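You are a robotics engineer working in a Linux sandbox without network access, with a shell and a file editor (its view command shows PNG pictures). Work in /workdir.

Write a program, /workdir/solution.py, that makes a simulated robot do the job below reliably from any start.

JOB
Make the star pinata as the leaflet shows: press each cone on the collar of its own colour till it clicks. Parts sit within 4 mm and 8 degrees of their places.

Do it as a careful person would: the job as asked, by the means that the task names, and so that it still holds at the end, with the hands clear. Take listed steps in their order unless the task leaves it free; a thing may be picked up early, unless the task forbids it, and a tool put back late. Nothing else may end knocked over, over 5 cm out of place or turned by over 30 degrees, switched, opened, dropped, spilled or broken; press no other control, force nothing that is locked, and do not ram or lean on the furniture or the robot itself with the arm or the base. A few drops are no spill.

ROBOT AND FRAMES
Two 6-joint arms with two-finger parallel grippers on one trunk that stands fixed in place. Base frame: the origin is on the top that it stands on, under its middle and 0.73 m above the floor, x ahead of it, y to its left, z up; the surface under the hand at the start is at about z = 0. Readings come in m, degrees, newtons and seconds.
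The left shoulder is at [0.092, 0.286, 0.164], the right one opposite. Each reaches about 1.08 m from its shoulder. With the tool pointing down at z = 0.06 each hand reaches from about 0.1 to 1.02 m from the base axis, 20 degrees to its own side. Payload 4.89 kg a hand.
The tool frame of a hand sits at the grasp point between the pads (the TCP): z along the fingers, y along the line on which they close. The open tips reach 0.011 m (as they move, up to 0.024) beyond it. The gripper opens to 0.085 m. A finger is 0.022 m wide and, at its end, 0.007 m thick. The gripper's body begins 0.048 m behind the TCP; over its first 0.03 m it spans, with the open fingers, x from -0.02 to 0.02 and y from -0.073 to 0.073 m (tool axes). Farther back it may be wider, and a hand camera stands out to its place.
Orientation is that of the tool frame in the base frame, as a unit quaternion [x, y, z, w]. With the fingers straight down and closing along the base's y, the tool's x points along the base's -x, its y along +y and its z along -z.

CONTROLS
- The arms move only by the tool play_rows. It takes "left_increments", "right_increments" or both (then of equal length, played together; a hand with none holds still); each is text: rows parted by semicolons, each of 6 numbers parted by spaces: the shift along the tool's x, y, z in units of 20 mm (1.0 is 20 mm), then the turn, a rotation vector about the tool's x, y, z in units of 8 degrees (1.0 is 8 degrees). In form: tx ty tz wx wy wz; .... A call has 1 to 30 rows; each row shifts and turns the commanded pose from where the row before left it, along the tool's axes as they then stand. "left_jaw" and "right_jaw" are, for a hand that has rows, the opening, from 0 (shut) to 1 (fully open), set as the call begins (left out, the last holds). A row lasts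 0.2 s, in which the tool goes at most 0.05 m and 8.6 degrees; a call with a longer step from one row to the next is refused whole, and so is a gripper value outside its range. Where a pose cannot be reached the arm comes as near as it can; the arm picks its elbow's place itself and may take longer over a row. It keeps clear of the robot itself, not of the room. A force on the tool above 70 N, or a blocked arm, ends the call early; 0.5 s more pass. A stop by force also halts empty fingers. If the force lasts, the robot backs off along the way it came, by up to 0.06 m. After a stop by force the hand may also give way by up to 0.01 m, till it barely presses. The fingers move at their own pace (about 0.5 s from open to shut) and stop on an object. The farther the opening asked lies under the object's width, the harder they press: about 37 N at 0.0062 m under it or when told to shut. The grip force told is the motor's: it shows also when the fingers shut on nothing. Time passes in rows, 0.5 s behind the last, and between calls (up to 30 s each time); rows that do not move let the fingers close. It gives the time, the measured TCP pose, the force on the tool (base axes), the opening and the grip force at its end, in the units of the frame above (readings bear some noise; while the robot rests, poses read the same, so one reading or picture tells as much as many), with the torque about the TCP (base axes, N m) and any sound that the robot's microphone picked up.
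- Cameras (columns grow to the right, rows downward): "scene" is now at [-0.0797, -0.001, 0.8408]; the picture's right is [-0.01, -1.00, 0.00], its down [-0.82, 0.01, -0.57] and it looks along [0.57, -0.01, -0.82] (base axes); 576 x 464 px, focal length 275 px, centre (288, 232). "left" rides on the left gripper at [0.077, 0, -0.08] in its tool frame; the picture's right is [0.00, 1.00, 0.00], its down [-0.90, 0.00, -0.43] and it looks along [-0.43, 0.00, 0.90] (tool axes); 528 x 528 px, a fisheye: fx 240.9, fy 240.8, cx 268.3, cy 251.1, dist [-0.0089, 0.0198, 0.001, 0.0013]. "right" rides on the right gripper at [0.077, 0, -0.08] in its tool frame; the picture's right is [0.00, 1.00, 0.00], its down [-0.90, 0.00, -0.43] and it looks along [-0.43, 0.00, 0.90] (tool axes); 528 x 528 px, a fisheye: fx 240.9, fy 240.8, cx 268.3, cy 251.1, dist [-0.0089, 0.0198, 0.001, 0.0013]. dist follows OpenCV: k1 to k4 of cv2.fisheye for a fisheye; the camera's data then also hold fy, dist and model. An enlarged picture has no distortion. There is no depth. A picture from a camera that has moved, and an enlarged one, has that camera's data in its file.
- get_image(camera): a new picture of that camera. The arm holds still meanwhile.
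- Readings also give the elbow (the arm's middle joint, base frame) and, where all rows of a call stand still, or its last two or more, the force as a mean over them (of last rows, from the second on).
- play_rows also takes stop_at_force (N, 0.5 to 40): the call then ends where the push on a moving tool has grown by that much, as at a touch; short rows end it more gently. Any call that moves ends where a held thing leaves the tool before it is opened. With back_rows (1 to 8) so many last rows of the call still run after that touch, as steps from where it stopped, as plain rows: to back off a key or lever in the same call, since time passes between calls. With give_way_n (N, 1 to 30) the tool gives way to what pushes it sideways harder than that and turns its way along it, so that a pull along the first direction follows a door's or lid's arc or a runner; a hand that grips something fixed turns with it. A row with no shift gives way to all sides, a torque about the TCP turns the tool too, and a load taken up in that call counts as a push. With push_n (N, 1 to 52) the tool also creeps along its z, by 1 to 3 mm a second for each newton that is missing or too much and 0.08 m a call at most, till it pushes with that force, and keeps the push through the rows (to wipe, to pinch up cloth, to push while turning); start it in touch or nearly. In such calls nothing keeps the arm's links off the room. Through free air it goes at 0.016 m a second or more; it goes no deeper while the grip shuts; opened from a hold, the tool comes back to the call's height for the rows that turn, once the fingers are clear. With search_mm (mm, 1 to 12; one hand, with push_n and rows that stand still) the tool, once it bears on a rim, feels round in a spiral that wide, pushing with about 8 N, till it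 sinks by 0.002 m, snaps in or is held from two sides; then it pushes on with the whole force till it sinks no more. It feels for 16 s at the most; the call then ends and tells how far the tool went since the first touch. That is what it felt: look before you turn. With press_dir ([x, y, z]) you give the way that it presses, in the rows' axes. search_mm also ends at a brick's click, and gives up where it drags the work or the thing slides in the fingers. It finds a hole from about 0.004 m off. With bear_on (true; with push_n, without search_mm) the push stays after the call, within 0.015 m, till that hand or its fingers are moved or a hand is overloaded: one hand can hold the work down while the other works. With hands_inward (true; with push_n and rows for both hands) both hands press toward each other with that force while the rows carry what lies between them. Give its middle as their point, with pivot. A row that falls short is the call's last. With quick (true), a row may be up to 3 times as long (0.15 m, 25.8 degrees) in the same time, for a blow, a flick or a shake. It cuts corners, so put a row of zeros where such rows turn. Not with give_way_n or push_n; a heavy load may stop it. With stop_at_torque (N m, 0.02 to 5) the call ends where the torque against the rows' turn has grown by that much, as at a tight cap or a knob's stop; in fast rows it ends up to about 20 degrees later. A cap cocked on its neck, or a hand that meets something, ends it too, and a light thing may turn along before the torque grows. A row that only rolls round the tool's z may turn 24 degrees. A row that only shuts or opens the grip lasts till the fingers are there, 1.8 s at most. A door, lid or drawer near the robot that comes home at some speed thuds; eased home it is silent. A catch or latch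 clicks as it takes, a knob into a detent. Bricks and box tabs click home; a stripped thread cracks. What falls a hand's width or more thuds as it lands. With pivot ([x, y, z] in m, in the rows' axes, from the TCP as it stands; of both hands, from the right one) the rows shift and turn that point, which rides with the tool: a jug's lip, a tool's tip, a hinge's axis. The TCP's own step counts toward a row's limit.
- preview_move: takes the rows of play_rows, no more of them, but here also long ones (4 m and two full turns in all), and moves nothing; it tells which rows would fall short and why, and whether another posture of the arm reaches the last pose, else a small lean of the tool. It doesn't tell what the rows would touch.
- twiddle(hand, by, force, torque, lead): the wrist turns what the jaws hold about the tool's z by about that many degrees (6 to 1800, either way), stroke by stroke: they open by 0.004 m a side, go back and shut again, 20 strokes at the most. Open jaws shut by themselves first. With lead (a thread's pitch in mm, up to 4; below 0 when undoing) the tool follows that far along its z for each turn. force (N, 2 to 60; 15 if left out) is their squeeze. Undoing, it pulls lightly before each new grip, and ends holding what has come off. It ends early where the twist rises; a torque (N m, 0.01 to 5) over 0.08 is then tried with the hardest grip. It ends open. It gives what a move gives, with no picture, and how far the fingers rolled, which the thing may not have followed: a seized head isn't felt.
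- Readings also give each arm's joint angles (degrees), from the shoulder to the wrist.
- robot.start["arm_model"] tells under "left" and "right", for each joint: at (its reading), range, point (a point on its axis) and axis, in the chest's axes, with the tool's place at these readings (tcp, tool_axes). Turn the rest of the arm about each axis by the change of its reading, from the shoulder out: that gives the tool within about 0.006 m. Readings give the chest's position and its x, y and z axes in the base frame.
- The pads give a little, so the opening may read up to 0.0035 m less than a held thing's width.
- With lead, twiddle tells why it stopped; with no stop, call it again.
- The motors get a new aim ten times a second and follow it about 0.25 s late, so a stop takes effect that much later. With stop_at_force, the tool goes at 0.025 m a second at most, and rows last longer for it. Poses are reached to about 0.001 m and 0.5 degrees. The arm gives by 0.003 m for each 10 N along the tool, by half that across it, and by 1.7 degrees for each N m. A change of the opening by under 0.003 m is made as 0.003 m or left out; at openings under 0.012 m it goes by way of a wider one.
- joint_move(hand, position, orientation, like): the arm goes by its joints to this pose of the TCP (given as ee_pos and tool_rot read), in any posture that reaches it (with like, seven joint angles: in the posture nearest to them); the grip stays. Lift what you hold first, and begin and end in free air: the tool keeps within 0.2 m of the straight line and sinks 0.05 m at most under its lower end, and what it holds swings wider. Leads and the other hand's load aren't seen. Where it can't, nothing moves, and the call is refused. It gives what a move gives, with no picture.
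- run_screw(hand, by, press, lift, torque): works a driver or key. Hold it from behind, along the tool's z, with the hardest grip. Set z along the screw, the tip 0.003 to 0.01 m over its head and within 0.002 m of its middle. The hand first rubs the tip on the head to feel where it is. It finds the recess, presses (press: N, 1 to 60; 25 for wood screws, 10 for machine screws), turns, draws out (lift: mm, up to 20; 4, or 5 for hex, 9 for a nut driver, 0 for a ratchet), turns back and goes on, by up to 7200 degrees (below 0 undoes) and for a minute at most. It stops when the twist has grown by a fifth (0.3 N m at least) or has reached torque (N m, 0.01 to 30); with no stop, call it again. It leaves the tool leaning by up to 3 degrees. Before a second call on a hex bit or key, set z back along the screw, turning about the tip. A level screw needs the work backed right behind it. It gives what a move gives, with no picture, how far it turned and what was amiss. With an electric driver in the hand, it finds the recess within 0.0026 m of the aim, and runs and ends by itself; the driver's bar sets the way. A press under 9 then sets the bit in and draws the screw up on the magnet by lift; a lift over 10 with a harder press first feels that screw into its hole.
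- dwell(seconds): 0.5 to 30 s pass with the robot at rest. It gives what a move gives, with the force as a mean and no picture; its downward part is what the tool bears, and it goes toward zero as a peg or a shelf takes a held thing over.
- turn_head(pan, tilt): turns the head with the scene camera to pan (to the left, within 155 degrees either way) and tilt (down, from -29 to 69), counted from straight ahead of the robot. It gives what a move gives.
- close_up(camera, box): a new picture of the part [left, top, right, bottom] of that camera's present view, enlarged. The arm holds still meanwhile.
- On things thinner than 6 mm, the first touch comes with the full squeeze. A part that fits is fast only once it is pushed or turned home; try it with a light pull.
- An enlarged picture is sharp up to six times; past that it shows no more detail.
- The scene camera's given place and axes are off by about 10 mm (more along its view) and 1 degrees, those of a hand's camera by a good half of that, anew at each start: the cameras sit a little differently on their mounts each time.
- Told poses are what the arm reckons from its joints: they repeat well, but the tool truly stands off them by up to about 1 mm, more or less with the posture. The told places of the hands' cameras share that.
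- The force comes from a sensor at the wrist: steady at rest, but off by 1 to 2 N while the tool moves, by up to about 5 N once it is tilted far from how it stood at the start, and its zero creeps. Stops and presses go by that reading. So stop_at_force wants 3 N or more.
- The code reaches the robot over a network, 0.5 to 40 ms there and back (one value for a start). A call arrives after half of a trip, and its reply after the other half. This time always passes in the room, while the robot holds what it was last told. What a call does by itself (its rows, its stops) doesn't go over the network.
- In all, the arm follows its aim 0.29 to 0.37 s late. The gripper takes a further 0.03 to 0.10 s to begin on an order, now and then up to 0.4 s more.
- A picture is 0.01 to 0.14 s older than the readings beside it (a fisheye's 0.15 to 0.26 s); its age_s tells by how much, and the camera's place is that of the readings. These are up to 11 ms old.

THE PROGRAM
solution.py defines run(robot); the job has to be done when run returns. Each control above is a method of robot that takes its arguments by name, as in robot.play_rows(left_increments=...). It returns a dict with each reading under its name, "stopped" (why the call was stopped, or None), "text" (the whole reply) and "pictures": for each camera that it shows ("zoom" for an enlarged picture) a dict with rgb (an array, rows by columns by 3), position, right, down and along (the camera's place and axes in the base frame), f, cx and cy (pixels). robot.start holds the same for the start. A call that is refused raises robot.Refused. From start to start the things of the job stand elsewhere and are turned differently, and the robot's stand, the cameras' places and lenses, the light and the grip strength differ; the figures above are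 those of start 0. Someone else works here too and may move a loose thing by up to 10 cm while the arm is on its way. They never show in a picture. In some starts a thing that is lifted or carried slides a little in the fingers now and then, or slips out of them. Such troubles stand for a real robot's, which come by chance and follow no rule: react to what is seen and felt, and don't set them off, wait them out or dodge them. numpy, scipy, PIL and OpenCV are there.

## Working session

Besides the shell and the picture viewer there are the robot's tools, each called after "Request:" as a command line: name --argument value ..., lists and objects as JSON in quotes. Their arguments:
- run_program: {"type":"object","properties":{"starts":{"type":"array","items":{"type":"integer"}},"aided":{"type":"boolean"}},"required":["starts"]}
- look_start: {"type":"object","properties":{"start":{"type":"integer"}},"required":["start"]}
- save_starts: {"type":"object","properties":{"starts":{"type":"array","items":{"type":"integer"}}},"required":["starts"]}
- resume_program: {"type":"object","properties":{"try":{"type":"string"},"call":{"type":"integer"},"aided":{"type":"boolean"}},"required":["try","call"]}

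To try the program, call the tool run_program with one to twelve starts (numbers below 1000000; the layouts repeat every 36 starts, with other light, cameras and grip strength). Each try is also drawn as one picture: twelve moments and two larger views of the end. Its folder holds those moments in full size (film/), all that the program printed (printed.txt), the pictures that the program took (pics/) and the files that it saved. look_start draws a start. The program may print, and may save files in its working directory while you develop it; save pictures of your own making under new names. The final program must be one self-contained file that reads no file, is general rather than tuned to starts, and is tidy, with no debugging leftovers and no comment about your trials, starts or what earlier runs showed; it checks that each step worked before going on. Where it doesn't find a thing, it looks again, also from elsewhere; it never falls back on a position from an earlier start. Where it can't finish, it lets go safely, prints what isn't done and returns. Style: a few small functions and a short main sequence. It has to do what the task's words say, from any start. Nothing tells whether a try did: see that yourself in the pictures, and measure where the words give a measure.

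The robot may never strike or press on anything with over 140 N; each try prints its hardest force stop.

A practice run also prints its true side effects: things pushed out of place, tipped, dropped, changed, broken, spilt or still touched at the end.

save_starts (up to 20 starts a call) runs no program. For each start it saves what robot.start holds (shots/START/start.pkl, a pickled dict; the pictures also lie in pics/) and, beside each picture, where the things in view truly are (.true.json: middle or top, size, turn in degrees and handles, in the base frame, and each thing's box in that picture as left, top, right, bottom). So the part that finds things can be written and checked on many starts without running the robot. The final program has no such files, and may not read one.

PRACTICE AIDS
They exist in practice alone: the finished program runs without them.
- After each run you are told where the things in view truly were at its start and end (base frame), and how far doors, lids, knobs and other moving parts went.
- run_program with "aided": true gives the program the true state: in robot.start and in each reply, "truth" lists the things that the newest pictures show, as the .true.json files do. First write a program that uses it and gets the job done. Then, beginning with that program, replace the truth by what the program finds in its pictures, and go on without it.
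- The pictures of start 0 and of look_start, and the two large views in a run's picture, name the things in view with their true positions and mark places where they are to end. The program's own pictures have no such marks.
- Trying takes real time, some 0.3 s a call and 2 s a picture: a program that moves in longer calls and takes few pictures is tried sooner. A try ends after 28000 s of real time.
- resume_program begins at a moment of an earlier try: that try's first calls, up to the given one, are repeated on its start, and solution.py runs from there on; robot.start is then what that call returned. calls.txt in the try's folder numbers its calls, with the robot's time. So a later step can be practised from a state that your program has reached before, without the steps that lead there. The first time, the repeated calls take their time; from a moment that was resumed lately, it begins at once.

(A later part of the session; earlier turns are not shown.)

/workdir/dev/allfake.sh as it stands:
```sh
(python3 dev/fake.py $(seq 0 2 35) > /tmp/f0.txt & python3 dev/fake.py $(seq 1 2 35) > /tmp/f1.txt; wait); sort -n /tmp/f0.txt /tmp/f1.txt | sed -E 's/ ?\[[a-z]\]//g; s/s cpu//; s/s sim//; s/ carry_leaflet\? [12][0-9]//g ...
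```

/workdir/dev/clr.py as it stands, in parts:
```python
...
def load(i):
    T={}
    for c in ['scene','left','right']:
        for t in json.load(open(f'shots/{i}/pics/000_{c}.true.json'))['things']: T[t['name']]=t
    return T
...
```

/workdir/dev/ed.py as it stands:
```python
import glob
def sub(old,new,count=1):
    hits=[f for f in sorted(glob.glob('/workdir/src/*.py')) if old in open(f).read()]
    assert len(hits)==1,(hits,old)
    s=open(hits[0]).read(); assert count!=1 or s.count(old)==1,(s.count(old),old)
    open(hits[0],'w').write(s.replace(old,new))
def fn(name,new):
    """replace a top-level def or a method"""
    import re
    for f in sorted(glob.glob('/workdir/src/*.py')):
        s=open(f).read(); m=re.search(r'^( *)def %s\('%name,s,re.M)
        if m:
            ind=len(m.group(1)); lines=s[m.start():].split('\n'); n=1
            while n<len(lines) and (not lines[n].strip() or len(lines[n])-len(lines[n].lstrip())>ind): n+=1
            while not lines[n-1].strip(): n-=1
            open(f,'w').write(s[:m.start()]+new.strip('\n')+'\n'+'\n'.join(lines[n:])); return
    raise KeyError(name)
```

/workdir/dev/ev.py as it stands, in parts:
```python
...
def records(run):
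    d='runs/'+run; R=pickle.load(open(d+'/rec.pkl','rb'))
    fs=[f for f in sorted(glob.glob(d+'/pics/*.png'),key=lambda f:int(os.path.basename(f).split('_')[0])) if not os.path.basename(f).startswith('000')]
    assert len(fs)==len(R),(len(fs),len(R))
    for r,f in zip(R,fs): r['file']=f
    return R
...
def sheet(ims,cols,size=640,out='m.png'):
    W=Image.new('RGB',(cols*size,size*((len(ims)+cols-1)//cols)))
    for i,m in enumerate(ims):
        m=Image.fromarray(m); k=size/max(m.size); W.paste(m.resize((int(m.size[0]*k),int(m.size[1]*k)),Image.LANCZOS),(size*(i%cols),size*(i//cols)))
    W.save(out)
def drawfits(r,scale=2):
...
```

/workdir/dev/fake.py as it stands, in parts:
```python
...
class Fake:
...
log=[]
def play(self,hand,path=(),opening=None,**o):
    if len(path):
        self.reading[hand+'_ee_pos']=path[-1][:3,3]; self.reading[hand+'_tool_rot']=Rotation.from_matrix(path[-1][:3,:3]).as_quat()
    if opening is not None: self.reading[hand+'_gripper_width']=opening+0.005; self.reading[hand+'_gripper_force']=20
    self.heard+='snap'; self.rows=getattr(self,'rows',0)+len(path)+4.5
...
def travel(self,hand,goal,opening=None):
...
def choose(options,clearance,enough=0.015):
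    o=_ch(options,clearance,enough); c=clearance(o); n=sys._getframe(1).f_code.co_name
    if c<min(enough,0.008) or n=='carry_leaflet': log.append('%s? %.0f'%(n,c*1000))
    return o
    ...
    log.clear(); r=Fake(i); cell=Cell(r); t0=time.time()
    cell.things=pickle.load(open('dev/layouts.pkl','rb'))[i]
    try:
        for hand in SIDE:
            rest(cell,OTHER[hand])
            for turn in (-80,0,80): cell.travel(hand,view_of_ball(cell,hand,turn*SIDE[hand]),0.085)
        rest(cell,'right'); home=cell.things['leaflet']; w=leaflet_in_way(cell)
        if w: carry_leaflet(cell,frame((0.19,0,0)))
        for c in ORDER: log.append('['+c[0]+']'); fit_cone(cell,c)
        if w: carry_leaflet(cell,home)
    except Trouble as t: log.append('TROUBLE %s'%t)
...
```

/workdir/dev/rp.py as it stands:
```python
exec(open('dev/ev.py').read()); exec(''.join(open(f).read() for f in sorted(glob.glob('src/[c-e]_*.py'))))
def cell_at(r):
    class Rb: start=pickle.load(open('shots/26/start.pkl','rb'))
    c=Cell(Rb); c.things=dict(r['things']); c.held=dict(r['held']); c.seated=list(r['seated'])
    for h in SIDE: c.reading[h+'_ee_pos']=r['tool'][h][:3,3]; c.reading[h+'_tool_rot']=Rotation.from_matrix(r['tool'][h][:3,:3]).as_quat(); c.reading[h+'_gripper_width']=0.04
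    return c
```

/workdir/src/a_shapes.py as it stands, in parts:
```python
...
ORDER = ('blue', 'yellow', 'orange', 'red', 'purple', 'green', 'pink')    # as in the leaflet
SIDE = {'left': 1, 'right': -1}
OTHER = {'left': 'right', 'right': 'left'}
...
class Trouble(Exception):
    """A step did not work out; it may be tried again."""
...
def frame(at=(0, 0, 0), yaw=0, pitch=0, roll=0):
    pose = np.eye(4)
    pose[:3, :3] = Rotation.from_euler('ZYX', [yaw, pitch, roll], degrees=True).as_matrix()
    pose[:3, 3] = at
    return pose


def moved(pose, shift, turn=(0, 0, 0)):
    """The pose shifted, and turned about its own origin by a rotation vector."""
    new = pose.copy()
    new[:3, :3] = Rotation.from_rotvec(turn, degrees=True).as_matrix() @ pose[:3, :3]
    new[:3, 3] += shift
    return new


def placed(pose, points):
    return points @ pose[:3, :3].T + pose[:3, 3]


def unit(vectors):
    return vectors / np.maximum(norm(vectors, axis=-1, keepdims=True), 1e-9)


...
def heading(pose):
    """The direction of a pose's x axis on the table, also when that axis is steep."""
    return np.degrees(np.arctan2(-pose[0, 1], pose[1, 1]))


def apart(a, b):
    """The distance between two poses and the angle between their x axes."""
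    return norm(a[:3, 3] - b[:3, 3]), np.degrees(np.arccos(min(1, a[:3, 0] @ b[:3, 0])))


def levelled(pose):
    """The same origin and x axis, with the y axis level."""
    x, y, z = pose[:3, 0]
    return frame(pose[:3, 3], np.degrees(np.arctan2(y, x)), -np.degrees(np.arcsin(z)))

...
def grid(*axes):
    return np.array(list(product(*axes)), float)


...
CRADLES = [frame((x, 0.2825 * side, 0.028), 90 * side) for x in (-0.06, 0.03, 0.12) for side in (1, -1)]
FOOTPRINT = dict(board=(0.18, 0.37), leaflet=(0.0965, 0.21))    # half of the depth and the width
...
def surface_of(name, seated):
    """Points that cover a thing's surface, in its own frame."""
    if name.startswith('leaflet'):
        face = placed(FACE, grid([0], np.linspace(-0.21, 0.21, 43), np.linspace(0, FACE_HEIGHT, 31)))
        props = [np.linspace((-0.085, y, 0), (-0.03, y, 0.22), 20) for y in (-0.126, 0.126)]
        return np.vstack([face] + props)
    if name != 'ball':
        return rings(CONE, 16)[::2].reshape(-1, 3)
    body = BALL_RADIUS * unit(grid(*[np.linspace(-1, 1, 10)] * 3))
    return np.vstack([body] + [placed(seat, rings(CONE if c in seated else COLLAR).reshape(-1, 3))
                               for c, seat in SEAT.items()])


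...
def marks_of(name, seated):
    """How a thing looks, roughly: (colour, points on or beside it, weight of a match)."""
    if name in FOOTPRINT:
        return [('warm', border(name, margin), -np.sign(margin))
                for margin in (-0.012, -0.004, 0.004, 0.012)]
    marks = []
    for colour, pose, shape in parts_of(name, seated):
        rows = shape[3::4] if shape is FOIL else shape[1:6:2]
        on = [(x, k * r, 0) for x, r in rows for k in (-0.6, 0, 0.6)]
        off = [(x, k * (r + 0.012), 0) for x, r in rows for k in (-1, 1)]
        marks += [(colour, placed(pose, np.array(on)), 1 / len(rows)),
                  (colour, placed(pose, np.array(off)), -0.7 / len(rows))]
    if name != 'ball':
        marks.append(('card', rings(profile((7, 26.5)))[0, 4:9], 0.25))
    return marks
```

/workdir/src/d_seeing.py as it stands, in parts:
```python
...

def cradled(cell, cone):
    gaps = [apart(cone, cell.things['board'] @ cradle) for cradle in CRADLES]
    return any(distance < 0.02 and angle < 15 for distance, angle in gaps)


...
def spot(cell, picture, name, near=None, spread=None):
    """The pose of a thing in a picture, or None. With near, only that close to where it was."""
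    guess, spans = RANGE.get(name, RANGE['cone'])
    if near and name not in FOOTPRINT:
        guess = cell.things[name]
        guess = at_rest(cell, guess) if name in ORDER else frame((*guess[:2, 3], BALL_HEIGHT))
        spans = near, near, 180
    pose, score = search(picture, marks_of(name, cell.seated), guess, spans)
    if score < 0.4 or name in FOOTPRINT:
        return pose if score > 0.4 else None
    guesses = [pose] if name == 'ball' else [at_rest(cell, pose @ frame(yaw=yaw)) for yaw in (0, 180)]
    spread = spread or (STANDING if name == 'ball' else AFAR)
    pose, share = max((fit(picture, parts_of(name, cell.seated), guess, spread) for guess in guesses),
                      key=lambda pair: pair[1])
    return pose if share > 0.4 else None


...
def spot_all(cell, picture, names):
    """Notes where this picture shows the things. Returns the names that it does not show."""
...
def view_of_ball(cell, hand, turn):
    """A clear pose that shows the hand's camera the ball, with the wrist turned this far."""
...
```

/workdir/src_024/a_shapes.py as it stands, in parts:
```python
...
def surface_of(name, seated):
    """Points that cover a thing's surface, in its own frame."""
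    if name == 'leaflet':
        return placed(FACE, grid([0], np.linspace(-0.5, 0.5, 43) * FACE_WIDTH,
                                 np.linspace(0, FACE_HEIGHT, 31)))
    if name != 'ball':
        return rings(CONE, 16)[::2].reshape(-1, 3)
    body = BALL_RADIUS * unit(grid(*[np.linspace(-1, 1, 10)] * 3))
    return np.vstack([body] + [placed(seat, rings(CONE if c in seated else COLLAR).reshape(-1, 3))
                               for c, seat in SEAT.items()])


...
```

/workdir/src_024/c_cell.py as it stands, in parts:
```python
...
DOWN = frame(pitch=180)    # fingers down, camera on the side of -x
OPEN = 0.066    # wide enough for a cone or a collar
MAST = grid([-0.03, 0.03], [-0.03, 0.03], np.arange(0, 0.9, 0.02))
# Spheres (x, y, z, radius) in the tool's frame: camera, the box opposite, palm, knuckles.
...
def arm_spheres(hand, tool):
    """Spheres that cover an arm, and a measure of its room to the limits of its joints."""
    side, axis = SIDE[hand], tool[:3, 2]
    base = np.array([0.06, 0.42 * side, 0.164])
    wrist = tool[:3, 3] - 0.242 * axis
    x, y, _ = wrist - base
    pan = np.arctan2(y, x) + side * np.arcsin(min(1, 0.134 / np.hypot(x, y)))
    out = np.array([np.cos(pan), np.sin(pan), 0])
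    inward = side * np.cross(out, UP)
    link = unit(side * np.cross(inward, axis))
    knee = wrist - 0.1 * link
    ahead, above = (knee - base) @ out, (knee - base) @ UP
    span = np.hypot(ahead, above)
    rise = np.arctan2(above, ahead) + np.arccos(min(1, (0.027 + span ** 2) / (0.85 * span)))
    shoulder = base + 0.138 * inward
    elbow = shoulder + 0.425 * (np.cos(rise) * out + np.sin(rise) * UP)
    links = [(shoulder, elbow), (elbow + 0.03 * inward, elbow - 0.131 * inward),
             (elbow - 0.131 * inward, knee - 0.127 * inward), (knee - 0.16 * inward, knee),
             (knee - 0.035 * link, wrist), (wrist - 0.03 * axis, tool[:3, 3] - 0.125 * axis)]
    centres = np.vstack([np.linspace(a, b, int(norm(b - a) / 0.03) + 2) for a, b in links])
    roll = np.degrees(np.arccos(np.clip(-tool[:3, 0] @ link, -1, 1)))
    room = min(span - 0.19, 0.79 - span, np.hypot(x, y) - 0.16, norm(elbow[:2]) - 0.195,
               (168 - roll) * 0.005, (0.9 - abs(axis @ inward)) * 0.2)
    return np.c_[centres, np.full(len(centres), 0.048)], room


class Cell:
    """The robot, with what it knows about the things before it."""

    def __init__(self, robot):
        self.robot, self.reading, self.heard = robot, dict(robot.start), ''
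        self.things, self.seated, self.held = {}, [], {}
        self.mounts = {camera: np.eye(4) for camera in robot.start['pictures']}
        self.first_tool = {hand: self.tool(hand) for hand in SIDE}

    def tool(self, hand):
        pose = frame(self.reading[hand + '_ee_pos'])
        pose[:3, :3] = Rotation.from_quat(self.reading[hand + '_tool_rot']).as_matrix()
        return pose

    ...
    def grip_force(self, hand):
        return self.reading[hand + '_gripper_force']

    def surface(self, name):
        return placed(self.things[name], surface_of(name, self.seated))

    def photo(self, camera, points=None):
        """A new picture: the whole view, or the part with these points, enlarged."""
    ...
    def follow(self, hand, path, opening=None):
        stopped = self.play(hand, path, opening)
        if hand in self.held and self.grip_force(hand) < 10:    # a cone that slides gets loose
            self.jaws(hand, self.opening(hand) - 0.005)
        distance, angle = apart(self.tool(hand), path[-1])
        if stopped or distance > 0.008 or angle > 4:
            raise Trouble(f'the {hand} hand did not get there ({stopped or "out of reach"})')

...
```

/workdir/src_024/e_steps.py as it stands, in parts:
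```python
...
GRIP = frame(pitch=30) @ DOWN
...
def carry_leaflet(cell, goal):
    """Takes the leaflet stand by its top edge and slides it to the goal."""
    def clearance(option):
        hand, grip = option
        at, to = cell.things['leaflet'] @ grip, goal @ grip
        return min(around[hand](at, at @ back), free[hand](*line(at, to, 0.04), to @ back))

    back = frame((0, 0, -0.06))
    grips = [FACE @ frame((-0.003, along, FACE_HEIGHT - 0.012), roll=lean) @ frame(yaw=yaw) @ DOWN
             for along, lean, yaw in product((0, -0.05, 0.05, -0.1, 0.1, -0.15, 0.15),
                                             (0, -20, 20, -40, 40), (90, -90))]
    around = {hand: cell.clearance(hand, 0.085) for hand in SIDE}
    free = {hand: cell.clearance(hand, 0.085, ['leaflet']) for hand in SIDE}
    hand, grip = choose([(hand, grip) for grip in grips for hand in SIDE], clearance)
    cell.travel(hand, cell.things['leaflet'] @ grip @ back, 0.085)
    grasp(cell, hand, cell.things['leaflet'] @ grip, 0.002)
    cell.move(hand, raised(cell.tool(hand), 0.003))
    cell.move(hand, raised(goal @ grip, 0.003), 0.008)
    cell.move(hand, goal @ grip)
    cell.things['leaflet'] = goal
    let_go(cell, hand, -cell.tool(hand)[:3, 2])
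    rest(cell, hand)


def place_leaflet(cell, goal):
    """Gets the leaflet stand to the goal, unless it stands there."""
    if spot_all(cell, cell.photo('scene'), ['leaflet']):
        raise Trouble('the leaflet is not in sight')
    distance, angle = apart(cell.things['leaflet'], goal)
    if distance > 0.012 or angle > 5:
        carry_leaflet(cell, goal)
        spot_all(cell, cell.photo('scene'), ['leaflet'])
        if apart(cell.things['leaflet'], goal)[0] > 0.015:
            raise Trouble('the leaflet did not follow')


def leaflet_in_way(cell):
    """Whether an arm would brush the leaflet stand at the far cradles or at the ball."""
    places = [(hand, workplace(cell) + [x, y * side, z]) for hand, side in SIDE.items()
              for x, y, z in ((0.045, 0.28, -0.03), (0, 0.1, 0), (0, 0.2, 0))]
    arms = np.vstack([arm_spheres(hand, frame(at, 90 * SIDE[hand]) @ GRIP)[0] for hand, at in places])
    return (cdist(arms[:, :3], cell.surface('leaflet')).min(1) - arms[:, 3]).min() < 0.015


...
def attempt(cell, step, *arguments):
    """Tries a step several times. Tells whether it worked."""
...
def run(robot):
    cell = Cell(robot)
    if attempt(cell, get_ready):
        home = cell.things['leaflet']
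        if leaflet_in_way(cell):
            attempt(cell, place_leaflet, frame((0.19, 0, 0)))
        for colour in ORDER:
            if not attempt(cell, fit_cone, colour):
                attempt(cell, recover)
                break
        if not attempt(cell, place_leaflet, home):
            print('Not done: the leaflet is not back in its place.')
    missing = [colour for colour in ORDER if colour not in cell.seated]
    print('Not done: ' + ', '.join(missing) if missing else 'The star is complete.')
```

```bash
cd /workdir && python3 - <<'E'
import sys; sys.path.insert(0,'/workdir/dev')
from ed import *
sub("    if name.startswith('leaflet'):","    if name == 'leaflet':")
fn('apart','''
def apart(a, b):
    """The distance between two poses and the angle between their x axes."""
    return norm(a[:3, 3] - b[:3, 3]), np.degrees(np.arccos(np.clip(a[:3, 0] @ b[:3, 0], -1, 1)))


def close_to(a, b, distance, angle):
    return all(np.less(apart(a, b), (distance, angle)))
''')
sub('''    side, axis = SIDE[hand], tool[:3, 2]
    base = np.array([0.06, 0.42 * side, 0.164])
''','''    side, base, axis = SIDE[hand], BASE[hand], tool[:3, 2]
''')
sub('''MAST = grid(''','''BASE = {hand: np.array([0.06, 0.42 * side, 0.164]) for hand, side in SIDE.items()}
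MAST = grid(''')
sub('''class Cell:
''','''def leaflet_gap(hand, tool, leaflet):
    """How far an arm, with the wide housing of its shoulder, stays from the leaflet stand."""
    arm, points = arm_spheres(hand, tool)[0], placed(leaflet, surface_of('leaflet', ()))
    inward, offsets = unit(arm[0, :3] - BASE[hand]), points - arm[0, :3]
    housing = np.maximum(offsets @ inward - 0.088, norm(np.cross(offsets, inward), axis=1) - 0.07)
    return min(housing.min(), (cdist(arm[:, :3], points).min(1) - arm[:, 3]).min())


class Cell:
''')
sub('''        distance, angle = apart(self.tool(hand), path[-1])
        if stopped or distance > 0.008 or angle > 4:
''','''        if stopped or not close_to(self.tool(hand), path[-1], 0.008, 4):
''')
sub('''        if hand in self.held and self.grip_force(hand) < 10:    # a cone that slides gets loose
''','''        if hand in self.held and not stopped and self.grip_force(hand) < 10:    # it slid and got loose
''')
fn('cradled','''
def cradled(cell, cone):
    return any(close_to(cone, cell.things['board'] @ cradle, 0.02, 15) for cradle in CRADLES)
''')
sub('''    if score < 0.4 or name in FOOTPRINT:
        return pose if score > 0.4 else None
''','''    if name in FOOTPRINT:
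        return pose if score > 0.2 else None
    if score < 0.4:
        return None
''')
fn('rest','''
def rest(cell, hand, *leaflets):
    """Takes a hand out of the way, clear of the leaflet stand where it is or is going to be."""
    def clearance(pose):
        gaps = [leaflet_gap(hand, pose, leaflet) for leaflet in (cell.things['leaflet'], *leaflets)]
        return min(clear(pose), min(gaps) + 0.005)

    side, clear = SIDE[hand], cell.clearance(hand)
    goal = choose([frame((x, y * side, 0.27), 90 * side) @ DOWN for y, x
                   in product((0.38, 0.34, 0.3, 0.26, 0.22), (0.54, 0.46, 0.6))], clearance, 0.025)
    if not close_to(cell.tool(hand), goal, 0.01, 5):
        cell.travel(hand, goal)
''')
sub('''    back = frame((0, 0, -0.06))
''','''    for hand in SIDE:
        rest(cell, hand, goal)
    back = frame((0, 0, -0.06))
''')
fn('place_leaflet','''
def place_leaflet(cell, goal, leeway):
    """Gets the leaflet stand to the goal, unless it stands within leeway of it."""
    def in_place():
        if spot_all(cell, cell.photo('scene'), ['leaflet']):
            raise Trouble('the leaflet is not in sight')
        return close_to(cell.things['leaflet'], goal, leeway, 400 * leeway)

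    if not in_place():
        carry_leaflet(cell, goal)
        if not in_place():
            raise Trouble('the leaflet did not follow')
''')
fn('leaflet_in_way','''
def place_for_leaflet(cell):
    """Where the leaflet stand is to be during the work: there is little room between the arms."""
    def room(place):
        points = placed(place, surface_of('leaflet', ()))
        gaps = [leaflet_gap(hand, cell.things['board'] @ frame((x, y * side, 0.04), 90 * side) @ GRIP, place)
                for hand, side in SIDE.items() for x, y in product((-0.06, 0.12), (0.1, 0.2, 0.28))]
        gaps += [cdist(points, cell.surface(name)).min() - 0.03 for name in ORDER if name in cell.things]
        gaps += [cell.things['board'][0, 3] - FOOTPRINT['board'][0] - points[:, 0].max()]
        return min(gaps) + 0.006 * (place is home)

    home = cell.things['leaflet']
    return choose([home] + [frame((x, 0, 0)) for x in np.arange(0.17, 0.225, 0.005)], room, 0.012)
''')
sub('''        if leaflet_in_way(cell):
            attempt(cell, place_leaflet, frame((0.19, 0, 0)))
''','''        attempt(cell, place_leaflet, place_for_leaflet(cell), 0.008)
''')
sub('''                attempt(cell, recover)
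                break
        if not attempt(cell, place_leaflet, home):
            print('Not done: the leaflet is not back in its place.')
''','''                break
        attempt(cell, recover)
        if not attempt(cell, place_leaflet, home, 0.025):
            print('Not done: the leaflet is not back in its place.')
    attempt(cell, recover)
''')
E
python3 - <<'E'
import re
s=open('/workdir/dev/fake.py').read()
s=s.replace("""rest(cell,'right'); home=cell.things['leaflet']; w=leaflet_in_way(cell)
        if w: carry_leaflet(cell,frame((0.19,0,0)))""","""rest(cell,'right'); home=cell.things['leaflet']; w=place_for_leaflet(cell)
        if w is not home: log.append('L%.0f>%.0f'%(home[0,3]*1000,w[0,3]*1000)); carry_leaflet(cell,w)""")
s=s.replace("if w: carry_leaflet(cell,home)","if not close_to(w,home,0.025,10): carry_leaflet(cell,home)\n        log.append('end %d,%d'%tuple(1000*leaflet_gap(h,cell.tool(h),cell.things['leaflet']) for h in SIDE)+' min %d %s'%min(G)); G.clear()")
s=s.replace("    if len(path):\n","    if len(path):\n        if not (sys._getframe(3).f_code.co_name=='carry_leaflet' or sys._getframe(2).f_code.co_name in('carry_leaflet','grasp') or 'carry_leaflet' in [f.function for f in inspect.stack(0)[:7]] and 'rest' not in [f.function for f in inspect.stack(0)[:7]]): G.append((1000*min(leaflet_gap(hand,p,self.things['leaflet']) for p in path[::2]),[f.function for f in inspect.stack(0) if f.function not in('play','follow','travel','move','shift','jaws','feel')][0]))\n")
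s=s.replace("log=[]","log=[]; G=[]; import inspect")
s=s.replace("cell.things=pickle.load(open('dev/layouts.pkl','rb'))[i]","cell.things=pickle.load(open('dev/layouts.pkl','rb'))[i]; cell.things['leaflet']=moved(cell.things['leaflet'],(0.006,0,0))")
open('/workdir/dev/fake.py','w').write(s)
import pickle,numpy as np
exec(open('/workdir/src/a_shapes.py').read())
L=pickle.load(open('/workdir/dev/layouts.pkl','rb'))
for k,(x,y,a) in {5:(0.207,0.017,4),9:(0.198,0.063,-7),11:(0.186,0.024,5),13:(0.16,0.002,0),17:(0.167,0.019,-3),22:(0.203,-0.002,0),25:(0.175,-0.047,3),28:(0.16,0.002,0),30:(0.181,0.031,2),35:(0.198,-0.019,10)}.items(): L[k]['leaflet']=frame((x,y,0),a)
pickle.dump(L,open('/workdir/dev/layouts.pkl','wb'))
E
time sh dev/allfake.sh | tr '|' '\n'
```

```text
0 7 456 L189>215 end 21,34 min 11 line_up
1 8 485 L227>220 end 20,117 min 12 line_up
2 8 476 L221>220 end 32,117 min 12 line_up
3 7 487 L170>210 end 49,28 min 9 put_aside
4 6 420 L218>220 end 28,28 min 13 line_up
5 6 452 L213>220 end 28,28 min 13 line_up
6 7 472 L209>220 end 28,110 min 12 line_up
7 7 447 L192>215 end 24,24 min 10 rest
8 8 475 L205>220 pick_up:l 5/12 end 28,48 min 12 pick_up
9 7 470 <module>:l -7/57 L204>215 end 35,62 min 11 line_up
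10 7 424 end 27,26 min 0 line_up
11 7 482 L192>215 end 25,24 min 11 line_up
12 7 481 place_for_leaflet? 6 L182>200 end 26,29 min 5 line_up
13 6 412 place_for_leaflet? -18 pick_up? 1 end 33,33 min -6 line_up
14 7 472 L180>215 end 27,31 min 11 line_up
15 7 488 L179>215 end 28,28 min 11 line_up
16 7 484 place_for_leaflet? 6 L185>200 end 20,25 min 5 line_up
17 8 494 L173>215 move_aside? 0 pick_up:l 5/5 end 29,30 min 10 rest
18 8 483 L176>220 end 32,33 min 12 line_up
19 7 476 L208>215 end 22,81 min 11 line_up
20 6 400 end 31,40 min 11 pick_up
21 7 445 place_for_leaflet? -10 L185>170 end 28,42 min -4 line_up
22 6 405 end 20,21 min 0 squeeze
23 6 394 end 31,29 min 4 squeeze
24 7 454 L207>220 end 28,28 min 12 line_up
25 7 476 place_for_leaflet? 6 L181>200 end 38,20 min 5 line_up
26 6 418 end 28,22 min 7 pick_up
27 8 449 L196>215 carry_leaflet:l 5/16 rest:l 1/45 end 22,79 min 8 <module>
28 6 418 place_for_leaflet? -23 end 33,33 min -6 line_up
29 7 447 L216>220 end 33,99 min -9 <module>
30 8 475 L187>220 end 28,26 min 13 line_up
31 8 478 place_for_leaflet? -1 L209>180 end 47,22 min -1 line_up
32 8 489 place_for_leaflet? 6 L192>200 end 125,25 min 5 line_up
33 7 433 end 43,22 min 22 rest
34 7 455 L180>215 end 25,20 min 11 line_up
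35 6 422 end 21,37 min 12 grasp
real	2m5.558s
user	4m7.939s
sys	0m0.254s
```

```bash
cd /workdir && sed -i "s/cdist(points, cell.surface(name)).min() - 0.03 for name/cdist(points, cell.surface(name)).min() - 0.01 for name/" src/e_steps.py && python3 dev/fake.py 13 21 28 31 3 10 27| sed -E 's/ ?\[[a-z]\]//g'; cat > /tmp/a.py <<'E'
exec(open('dev/rp.py').read())
L=pickle.load(open('dev/layouts.pkl','rb'))
for i in (9,29,27,1,2,32,6,19):
    class Rb: start=pickle.load(open(f'shots/{i}/start.pkl','rb'))
    c=Cell(Rb); c.things=L[i]
    print(i,[(h,c.tool(h)[:3,3].round(2).tolist(),round(1000*leaflet_gap(h,c.tool(h),L[i]['leaflet'])),round(1000*c.clearance(h)(c.tool(h)))) for h in SIDE])
for i in (13,21,28,31,3,10,27):
    p=L[i]['pink']; print(i,p[:2,3].round(3),round(heading(p)),placed(p,surface_of('pink',()))[:,0].min().round(3),L[i]['board'][:2,3],L[i]['leaflet'][:2,3])
E
python3 /tmp/a.py
```

```text
13 6s cpu 412s sim place_for_leaflet? -0 best_grip? -13 best_grip? 8 pick_up? 1 end 33,33 min -6 line_up
21 7s cpu 445s sim place_for_leaflet? -1 L185>180 carry_leaflet? 21 carry_leaflet? 21 end 28,42 min -1 line_up
28 6s cpu 418s sim place_for_leaflet? -3 best_grip? -41 best_grip? 3 end 33,33 min -6 line_up
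31 7s cpu 457s sim place_for_leaflet? 5 L209>200 carry_leaflet? 20 best_grip? -65 end 28,28 min 5 line_up
3 7s cpu 487s sim L170>215 carry_leaflet? 21 carry_leaflet? 21 end 49,28 min 11 line_up
10 6s cpu 424s sim end 27,26 min 0 line_up
27 7s cpu 449s sim L196>220 carry_leaflet? 16 carry_leaflet:l 5/16 best_grip? 6 best_grip? 6 carry_leaflet? 16 rest:l 1/45 end 22,79 min 8 <module>
9 [('left', [0.5, 0.25, 0.39], 56, 80), ('right', [0.6, -0.32, 0.3], 54, 102)]
29 [('left', [0.42, 0.37, 0.4], -15, 43), ('right', [0.56, -0.06, 0.3], 162, 76)]
27 [('left', [0.46, 0.32, 0.35], 3, 49), ('right', [0.55, -0.13, 0.35], 104, 86)]
1 [('left', [0.46, 0.33, 0.34], 17, 53), ('right', [0.55, -0.08, 0.33], 180, 80)]
2 [('left', [0.47, 0.31, 0.4], 20, 53), ('right', [0.54, -0.16, 0.34], 143, 89)]
32 [('left', [0.51, 0.32, 0.31], 123, 85), ('right', [0.51, -0.23, 0.37], 31, 48)]
6 [('left', [0.48, 0.28, 0.34], 44, 73), ('right', [0.46, -0.13, 0.4], 125, 102)]
19 [('left', [0.53, 0.19, 0.3], 25, 25), ('right', [0.5, -0.25, 0.37], 106, 91)]
13 [0.316 0.145] -38 0.256 [0.485 0.002] [0.16  0.002]
21 [0.334 0.027] -50 0.278 [ 0.535 -0.048] [0.1786 0.0568]
28 [0.324 0.157] -171 0.252 [0.485 0.002] [0.16  0.002]
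31 [0.357 0.156] 128 0.307 [0.535 0.052] [0.203 0.021]
3 [0.408 0.101] 2 0.349 [ 0.535 -0.048] [ 0.164 -0.059]
10 [0.345 0.004] 110 0.314 [0.535 0.052] [ 0.183 -0.019]
27 [0.349 0.25 ] -37 0.289 [0.535 0.052] [0.19  0.084]
```

```bash
cd /workdir && cat > /tmp/a.py <<'E'
import sys; sys.argv[1:]=[]
exec(open('dev/fake.py').read())
r=Fake(9); cell=Cell(r); cell.things=pickle.load(open('dev/layouts.pkl','rb'))[9]
f=Cell.follow
def follow(self,h,path,op=None):
    c=self.clearance(h,op); g=[round(1000*c(p)) for p in path]
    if min(g)<6: print(h,g,[round(1000*arm_spheres(h,p)[1]) for p in path],path[0][:3,3],path[-1][:3,3],heading(path[0]),heading(path[-1]))
    f(self,h,path,op)
Cell.follow=follow
for hand in SIDE:
    rest(cell,OTHER[hand]); print(cell.tool(OTHER[hand])[:3,3])
    for turn in (-80,0,80): print(hand,turn); cell.travel(hand,view_of_ball(cell,hand,turn*SIDE[hand]),0.085)
E
python3 /tmp/a.py
```

```text
[ 0.54 -0.38  0.27]
left -80
left [80, 83, 86, 87, 88, 87, 84, 82, 79, 76, 73, 70, 56, 41, 25, 9, -7, 10, 27, 42, 52, 52] [91, 92, 91, 91, 89, 87, 84, 82, 79, 76, 73, 70, 56, 41, 25, 9, -7, 10, 27, 42, 57, 63] [0.5039 0.2456 0.388 ] [ 0.6113017  -0.10049122  0.238     ] -0.0 -119.00691543321639
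left 0
left 80
[0.54 0.3  0.27]
right -80
right 0
right 80
```

```bash
cd /workdir && time python3 dev/respot.py $(cd runs; ls -d 024*) 2>&1 | cut -c1-170 | tail -70
```

```text
024_start13 18 survey pink none [] moved 77
024_start13 35 survey orange [ 4.7 -1.  -8.3] [0.88 0.34]
024_start13 35 survey red [ 9.2  3.9 -8.1] [0.85 0.46]
024_start13 35 survey purple [ 9.9  6.9 -7.9] [0.67 0.23]
024_start13 35 survey green [10.4  9.  -7.9] [0.72 0.39]
024_start13 48 survey green [3.2 6.6 0.2] [0.72 0.29]
024_start13 55 survey green [3.1 6.4 0.2] [0.7  0.36]
024_start14 13 survey orange [ 7.6 -2.  -6.3] [0.45 0.88]
024_start14 18 look_at blue [  1.    5.5 -11.6] [0.4 0.7]
024_start14 20 survey orange [ 6.6  6.4 -6.3] [0.54 0.59]
024_start14 20 survey pink [  1.7 -27.7   2.7] [0.42 0.29]
024_start14 29 survey orange none [0.29 0.37] moved 6
024_start14 29 survey pink none [0.2  0.33] moved 39
024_start14 33 survey yellow [ 6.9 -4.4 -4.9] [0.77 0.33]
024_start17 48 look_at red [ -0.7  -0.1 -10.6] [0.94 0.44]
024_start17 49 look_at red [ -0.4  -0.4 -10.8] [0.96 0.41]
024_start17 53 look_at red [-1.4 -0.  -7.2] [0.96 0.38]
024_start25 37 survey purple [1.  6.  0.2] [0.75 0.25]
024_start30 36 survey green [4.6 6.1 0.3] [0.75 0.37]
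024_start37 13 look_at pink [-14.6   6.4  18.2] [0.31 0.78]
024_start37 17 survey pink none [] moved 188
024_start37 18 survey pink none [] moved 188
024_start37 19 survey pink none [] moved 188
024_start37 26 survey pink none [] moved 502
024_start37 27 survey pink none [0.17 0.07] moved 502
024_start37 28 survey pink [-180.2 -467.6    2.4] [0.16 0.57]
024_start37 35 survey pink none [] moved 503
024_start37 36 survey pink none [0.17 0.09] moved 503
024_start37 43 survey pink none [] moved 637
024_start37 44 survey pink [-176.9 -619.3    1.4] [0.22 0.52]
024_start37 50 survey pink none [] moved 635
024_start37 51 survey pink [-176.4 -618.8    1.8] [0.19 0.5 ]
024_start37 58 survey pink none [] moved 635
024_start37 59 survey pink [-176.9 -619.4    1.3] [0.23 0.48]
024_start37 66 survey pink none [] moved 635
024_start37 67 survey pink [-176.3 -618.1    1.5] [0.26 0.48]
024_start37 68 look_at pink none [0.1  0.15] moved 634
024_start37 69 look_at pink none [0.15 0.18] moved 634
024_start37 70 survey pink none [] moved 634
024_start37 71 survey pink [-219.4 -633.2   -0. ] [0.5  0.21]
024_start37 72 survey pink none [] moved 661
024_start37 73 survey pink [-2.196e+02 -6.334e+02 -5.000e-01] [0.5  0.21]
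024_start37 74 survey pink none [] moved 661
024_start37 75 survey pink [-219.  -632.3    1.6] [0.22 0.56]
024_start38 18 survey pink [  1.5 -28.2   2.6] [0.61 0.34]
024_start38 24 survey pink [  1.7 -29.    2.6] [0.57 0.33]
024_start38 31 survey pink [  1.8 -28.9   2.5] [0.55 0.36]
024_start38 38 survey pink [  1.4 -28.5   2.3] [0.52 0.17]
024_start38 44 survey pink [  1.4 -29.3   2.6] [0.54 0.33]
024_start38 51 survey pink [  1.  -28.8   2.8] [0.54 0.19]
024_start38 58 survey pink [  1.4 -29.2   2.5] [0.57 0.33]
024_start53 26 look_at yellow [ -0.    7.5 -12.2] [0.38 0.64]
024_start53 36 look_at orange [ -0.1   9.6 -15. ] [0.24 0.5 ]
024_start53 38 look_at orange [ -0.5   9.3 -15.2] [0.22 0.43]
024_start53 39 look_at orange [ -0.4   8.6 -11.3] [0.29 0.41]
('survey', 'ball0') 57 mean [ 1.18  0.77 -0.72  0.86  0.86] sd [1.17 0.81 0.34] minshare 0.77 maxwrong 0.92
('survey', 'cradled') 291 mean [1.87 1.91 0.07 0.74 0.39] sd [2.14 2.28 0.72] minshare 0.59 maxwrong 0.56
('survey', 'stray') 99 mean [-14.33 -52.96   1.84   0.75   0.35] sd [ 53.38 164.61   2.51] minshare 0.42 maxwrong 0.52
('look_at', 'ball0') 94 mean [ 0.12  0.04 -0.21  0.8   0.8 ] sd [0.76 0.75 0.42] minshare 0.62 maxwrong 0.89
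('look_at', 'cradled') 77 mean [ 0.26  0.78 -2.33  0.87  0.36] sd [0.72 2.12 3.36] minshare 0.41 maxwrong 0.47
('survey', 'ball1') 39 mean [ 0.82  0.92 -0.49  0.79  0.79] sd [1.15 0.94 0.14] minshare 0.72 maxwrong 0.84
('look_at', 'ball1') 48 mean [-0.02 -0.56 -1.66  0.68  0.68] sd [0.72 0.77 0.84] minshare 0.51 maxwrong 0.79
('look_at', 'stray') 37 mean [-0.25  0.78  0.25  0.93  0.38] sd [2.61 1.41 4.22] minshare 0.78 maxwrong 0.44
real	1m34.791s
user	1m34.118s
sys	0m0.466s
```

```bash
cd /workdir && cat > /tmp/a.py <<'E'
exec(open('dev/rp.py').read())
ims=[drawfits(records('024_start%d'%s)[i]) for s,i in ((14,18),(17,48),(53,26),(53,36),(37,13),(38,18))]
sheet(ims,3,620)
for s,i,n in ((17,48,'red'),(37,13,'pink'),(14,18,'blue'),(53,36,'orange')):
    r=records('024_start%d'%s)[i]; print(r['truth'][n],r['things']['board'][:3,3],r['truth'].get('board',{}).get('centre'))
E
python3 /tmp/a.py
```

```text
{'name': 'red cone', 'centre': [0.61, -0.196, 0.039], 'size': [0.055, 0.055, 0.131], 'yaw': -120.0, 'tilt': 109, 'foot_top_z': [-0.014, 0.091]} [ 0.532 -0.047  0.009] [0.535, -0.048, 0.019]
{'name': 'pink cone', 'centre': [0.7, 0.202, 0.023], 'size': [0.055, 0.055, 0.131], 'yaw': -18.0, 'tilt': 101, 'foot_top_z': [-0.017, 0.063]} [0.535 0.052 0.009] [0.535, 0.052, 0.019]
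{'name': 'blue cone', 'centre': [0.475, 0.346, 0.037], 'size': [0.055, 0.055, 0.131], 'yaw': 94.0, 'tilt': 90, 'foot_top_z': [0.009, 0.064]} [0.535 0.052 0.009] [0.535, 0.052, 0.019]
{'name': 'orange cone', 'centre': [0.566, 0.245, 0.036], 'size': [0.055, 0.055, 0.131], 'yaw': -179.0, 'tilt': 90, 'foot_top_z': [0.005, 0.067]} [ 0.532 -0.047  0.009] [0.535, -0.048, 0.019]
```

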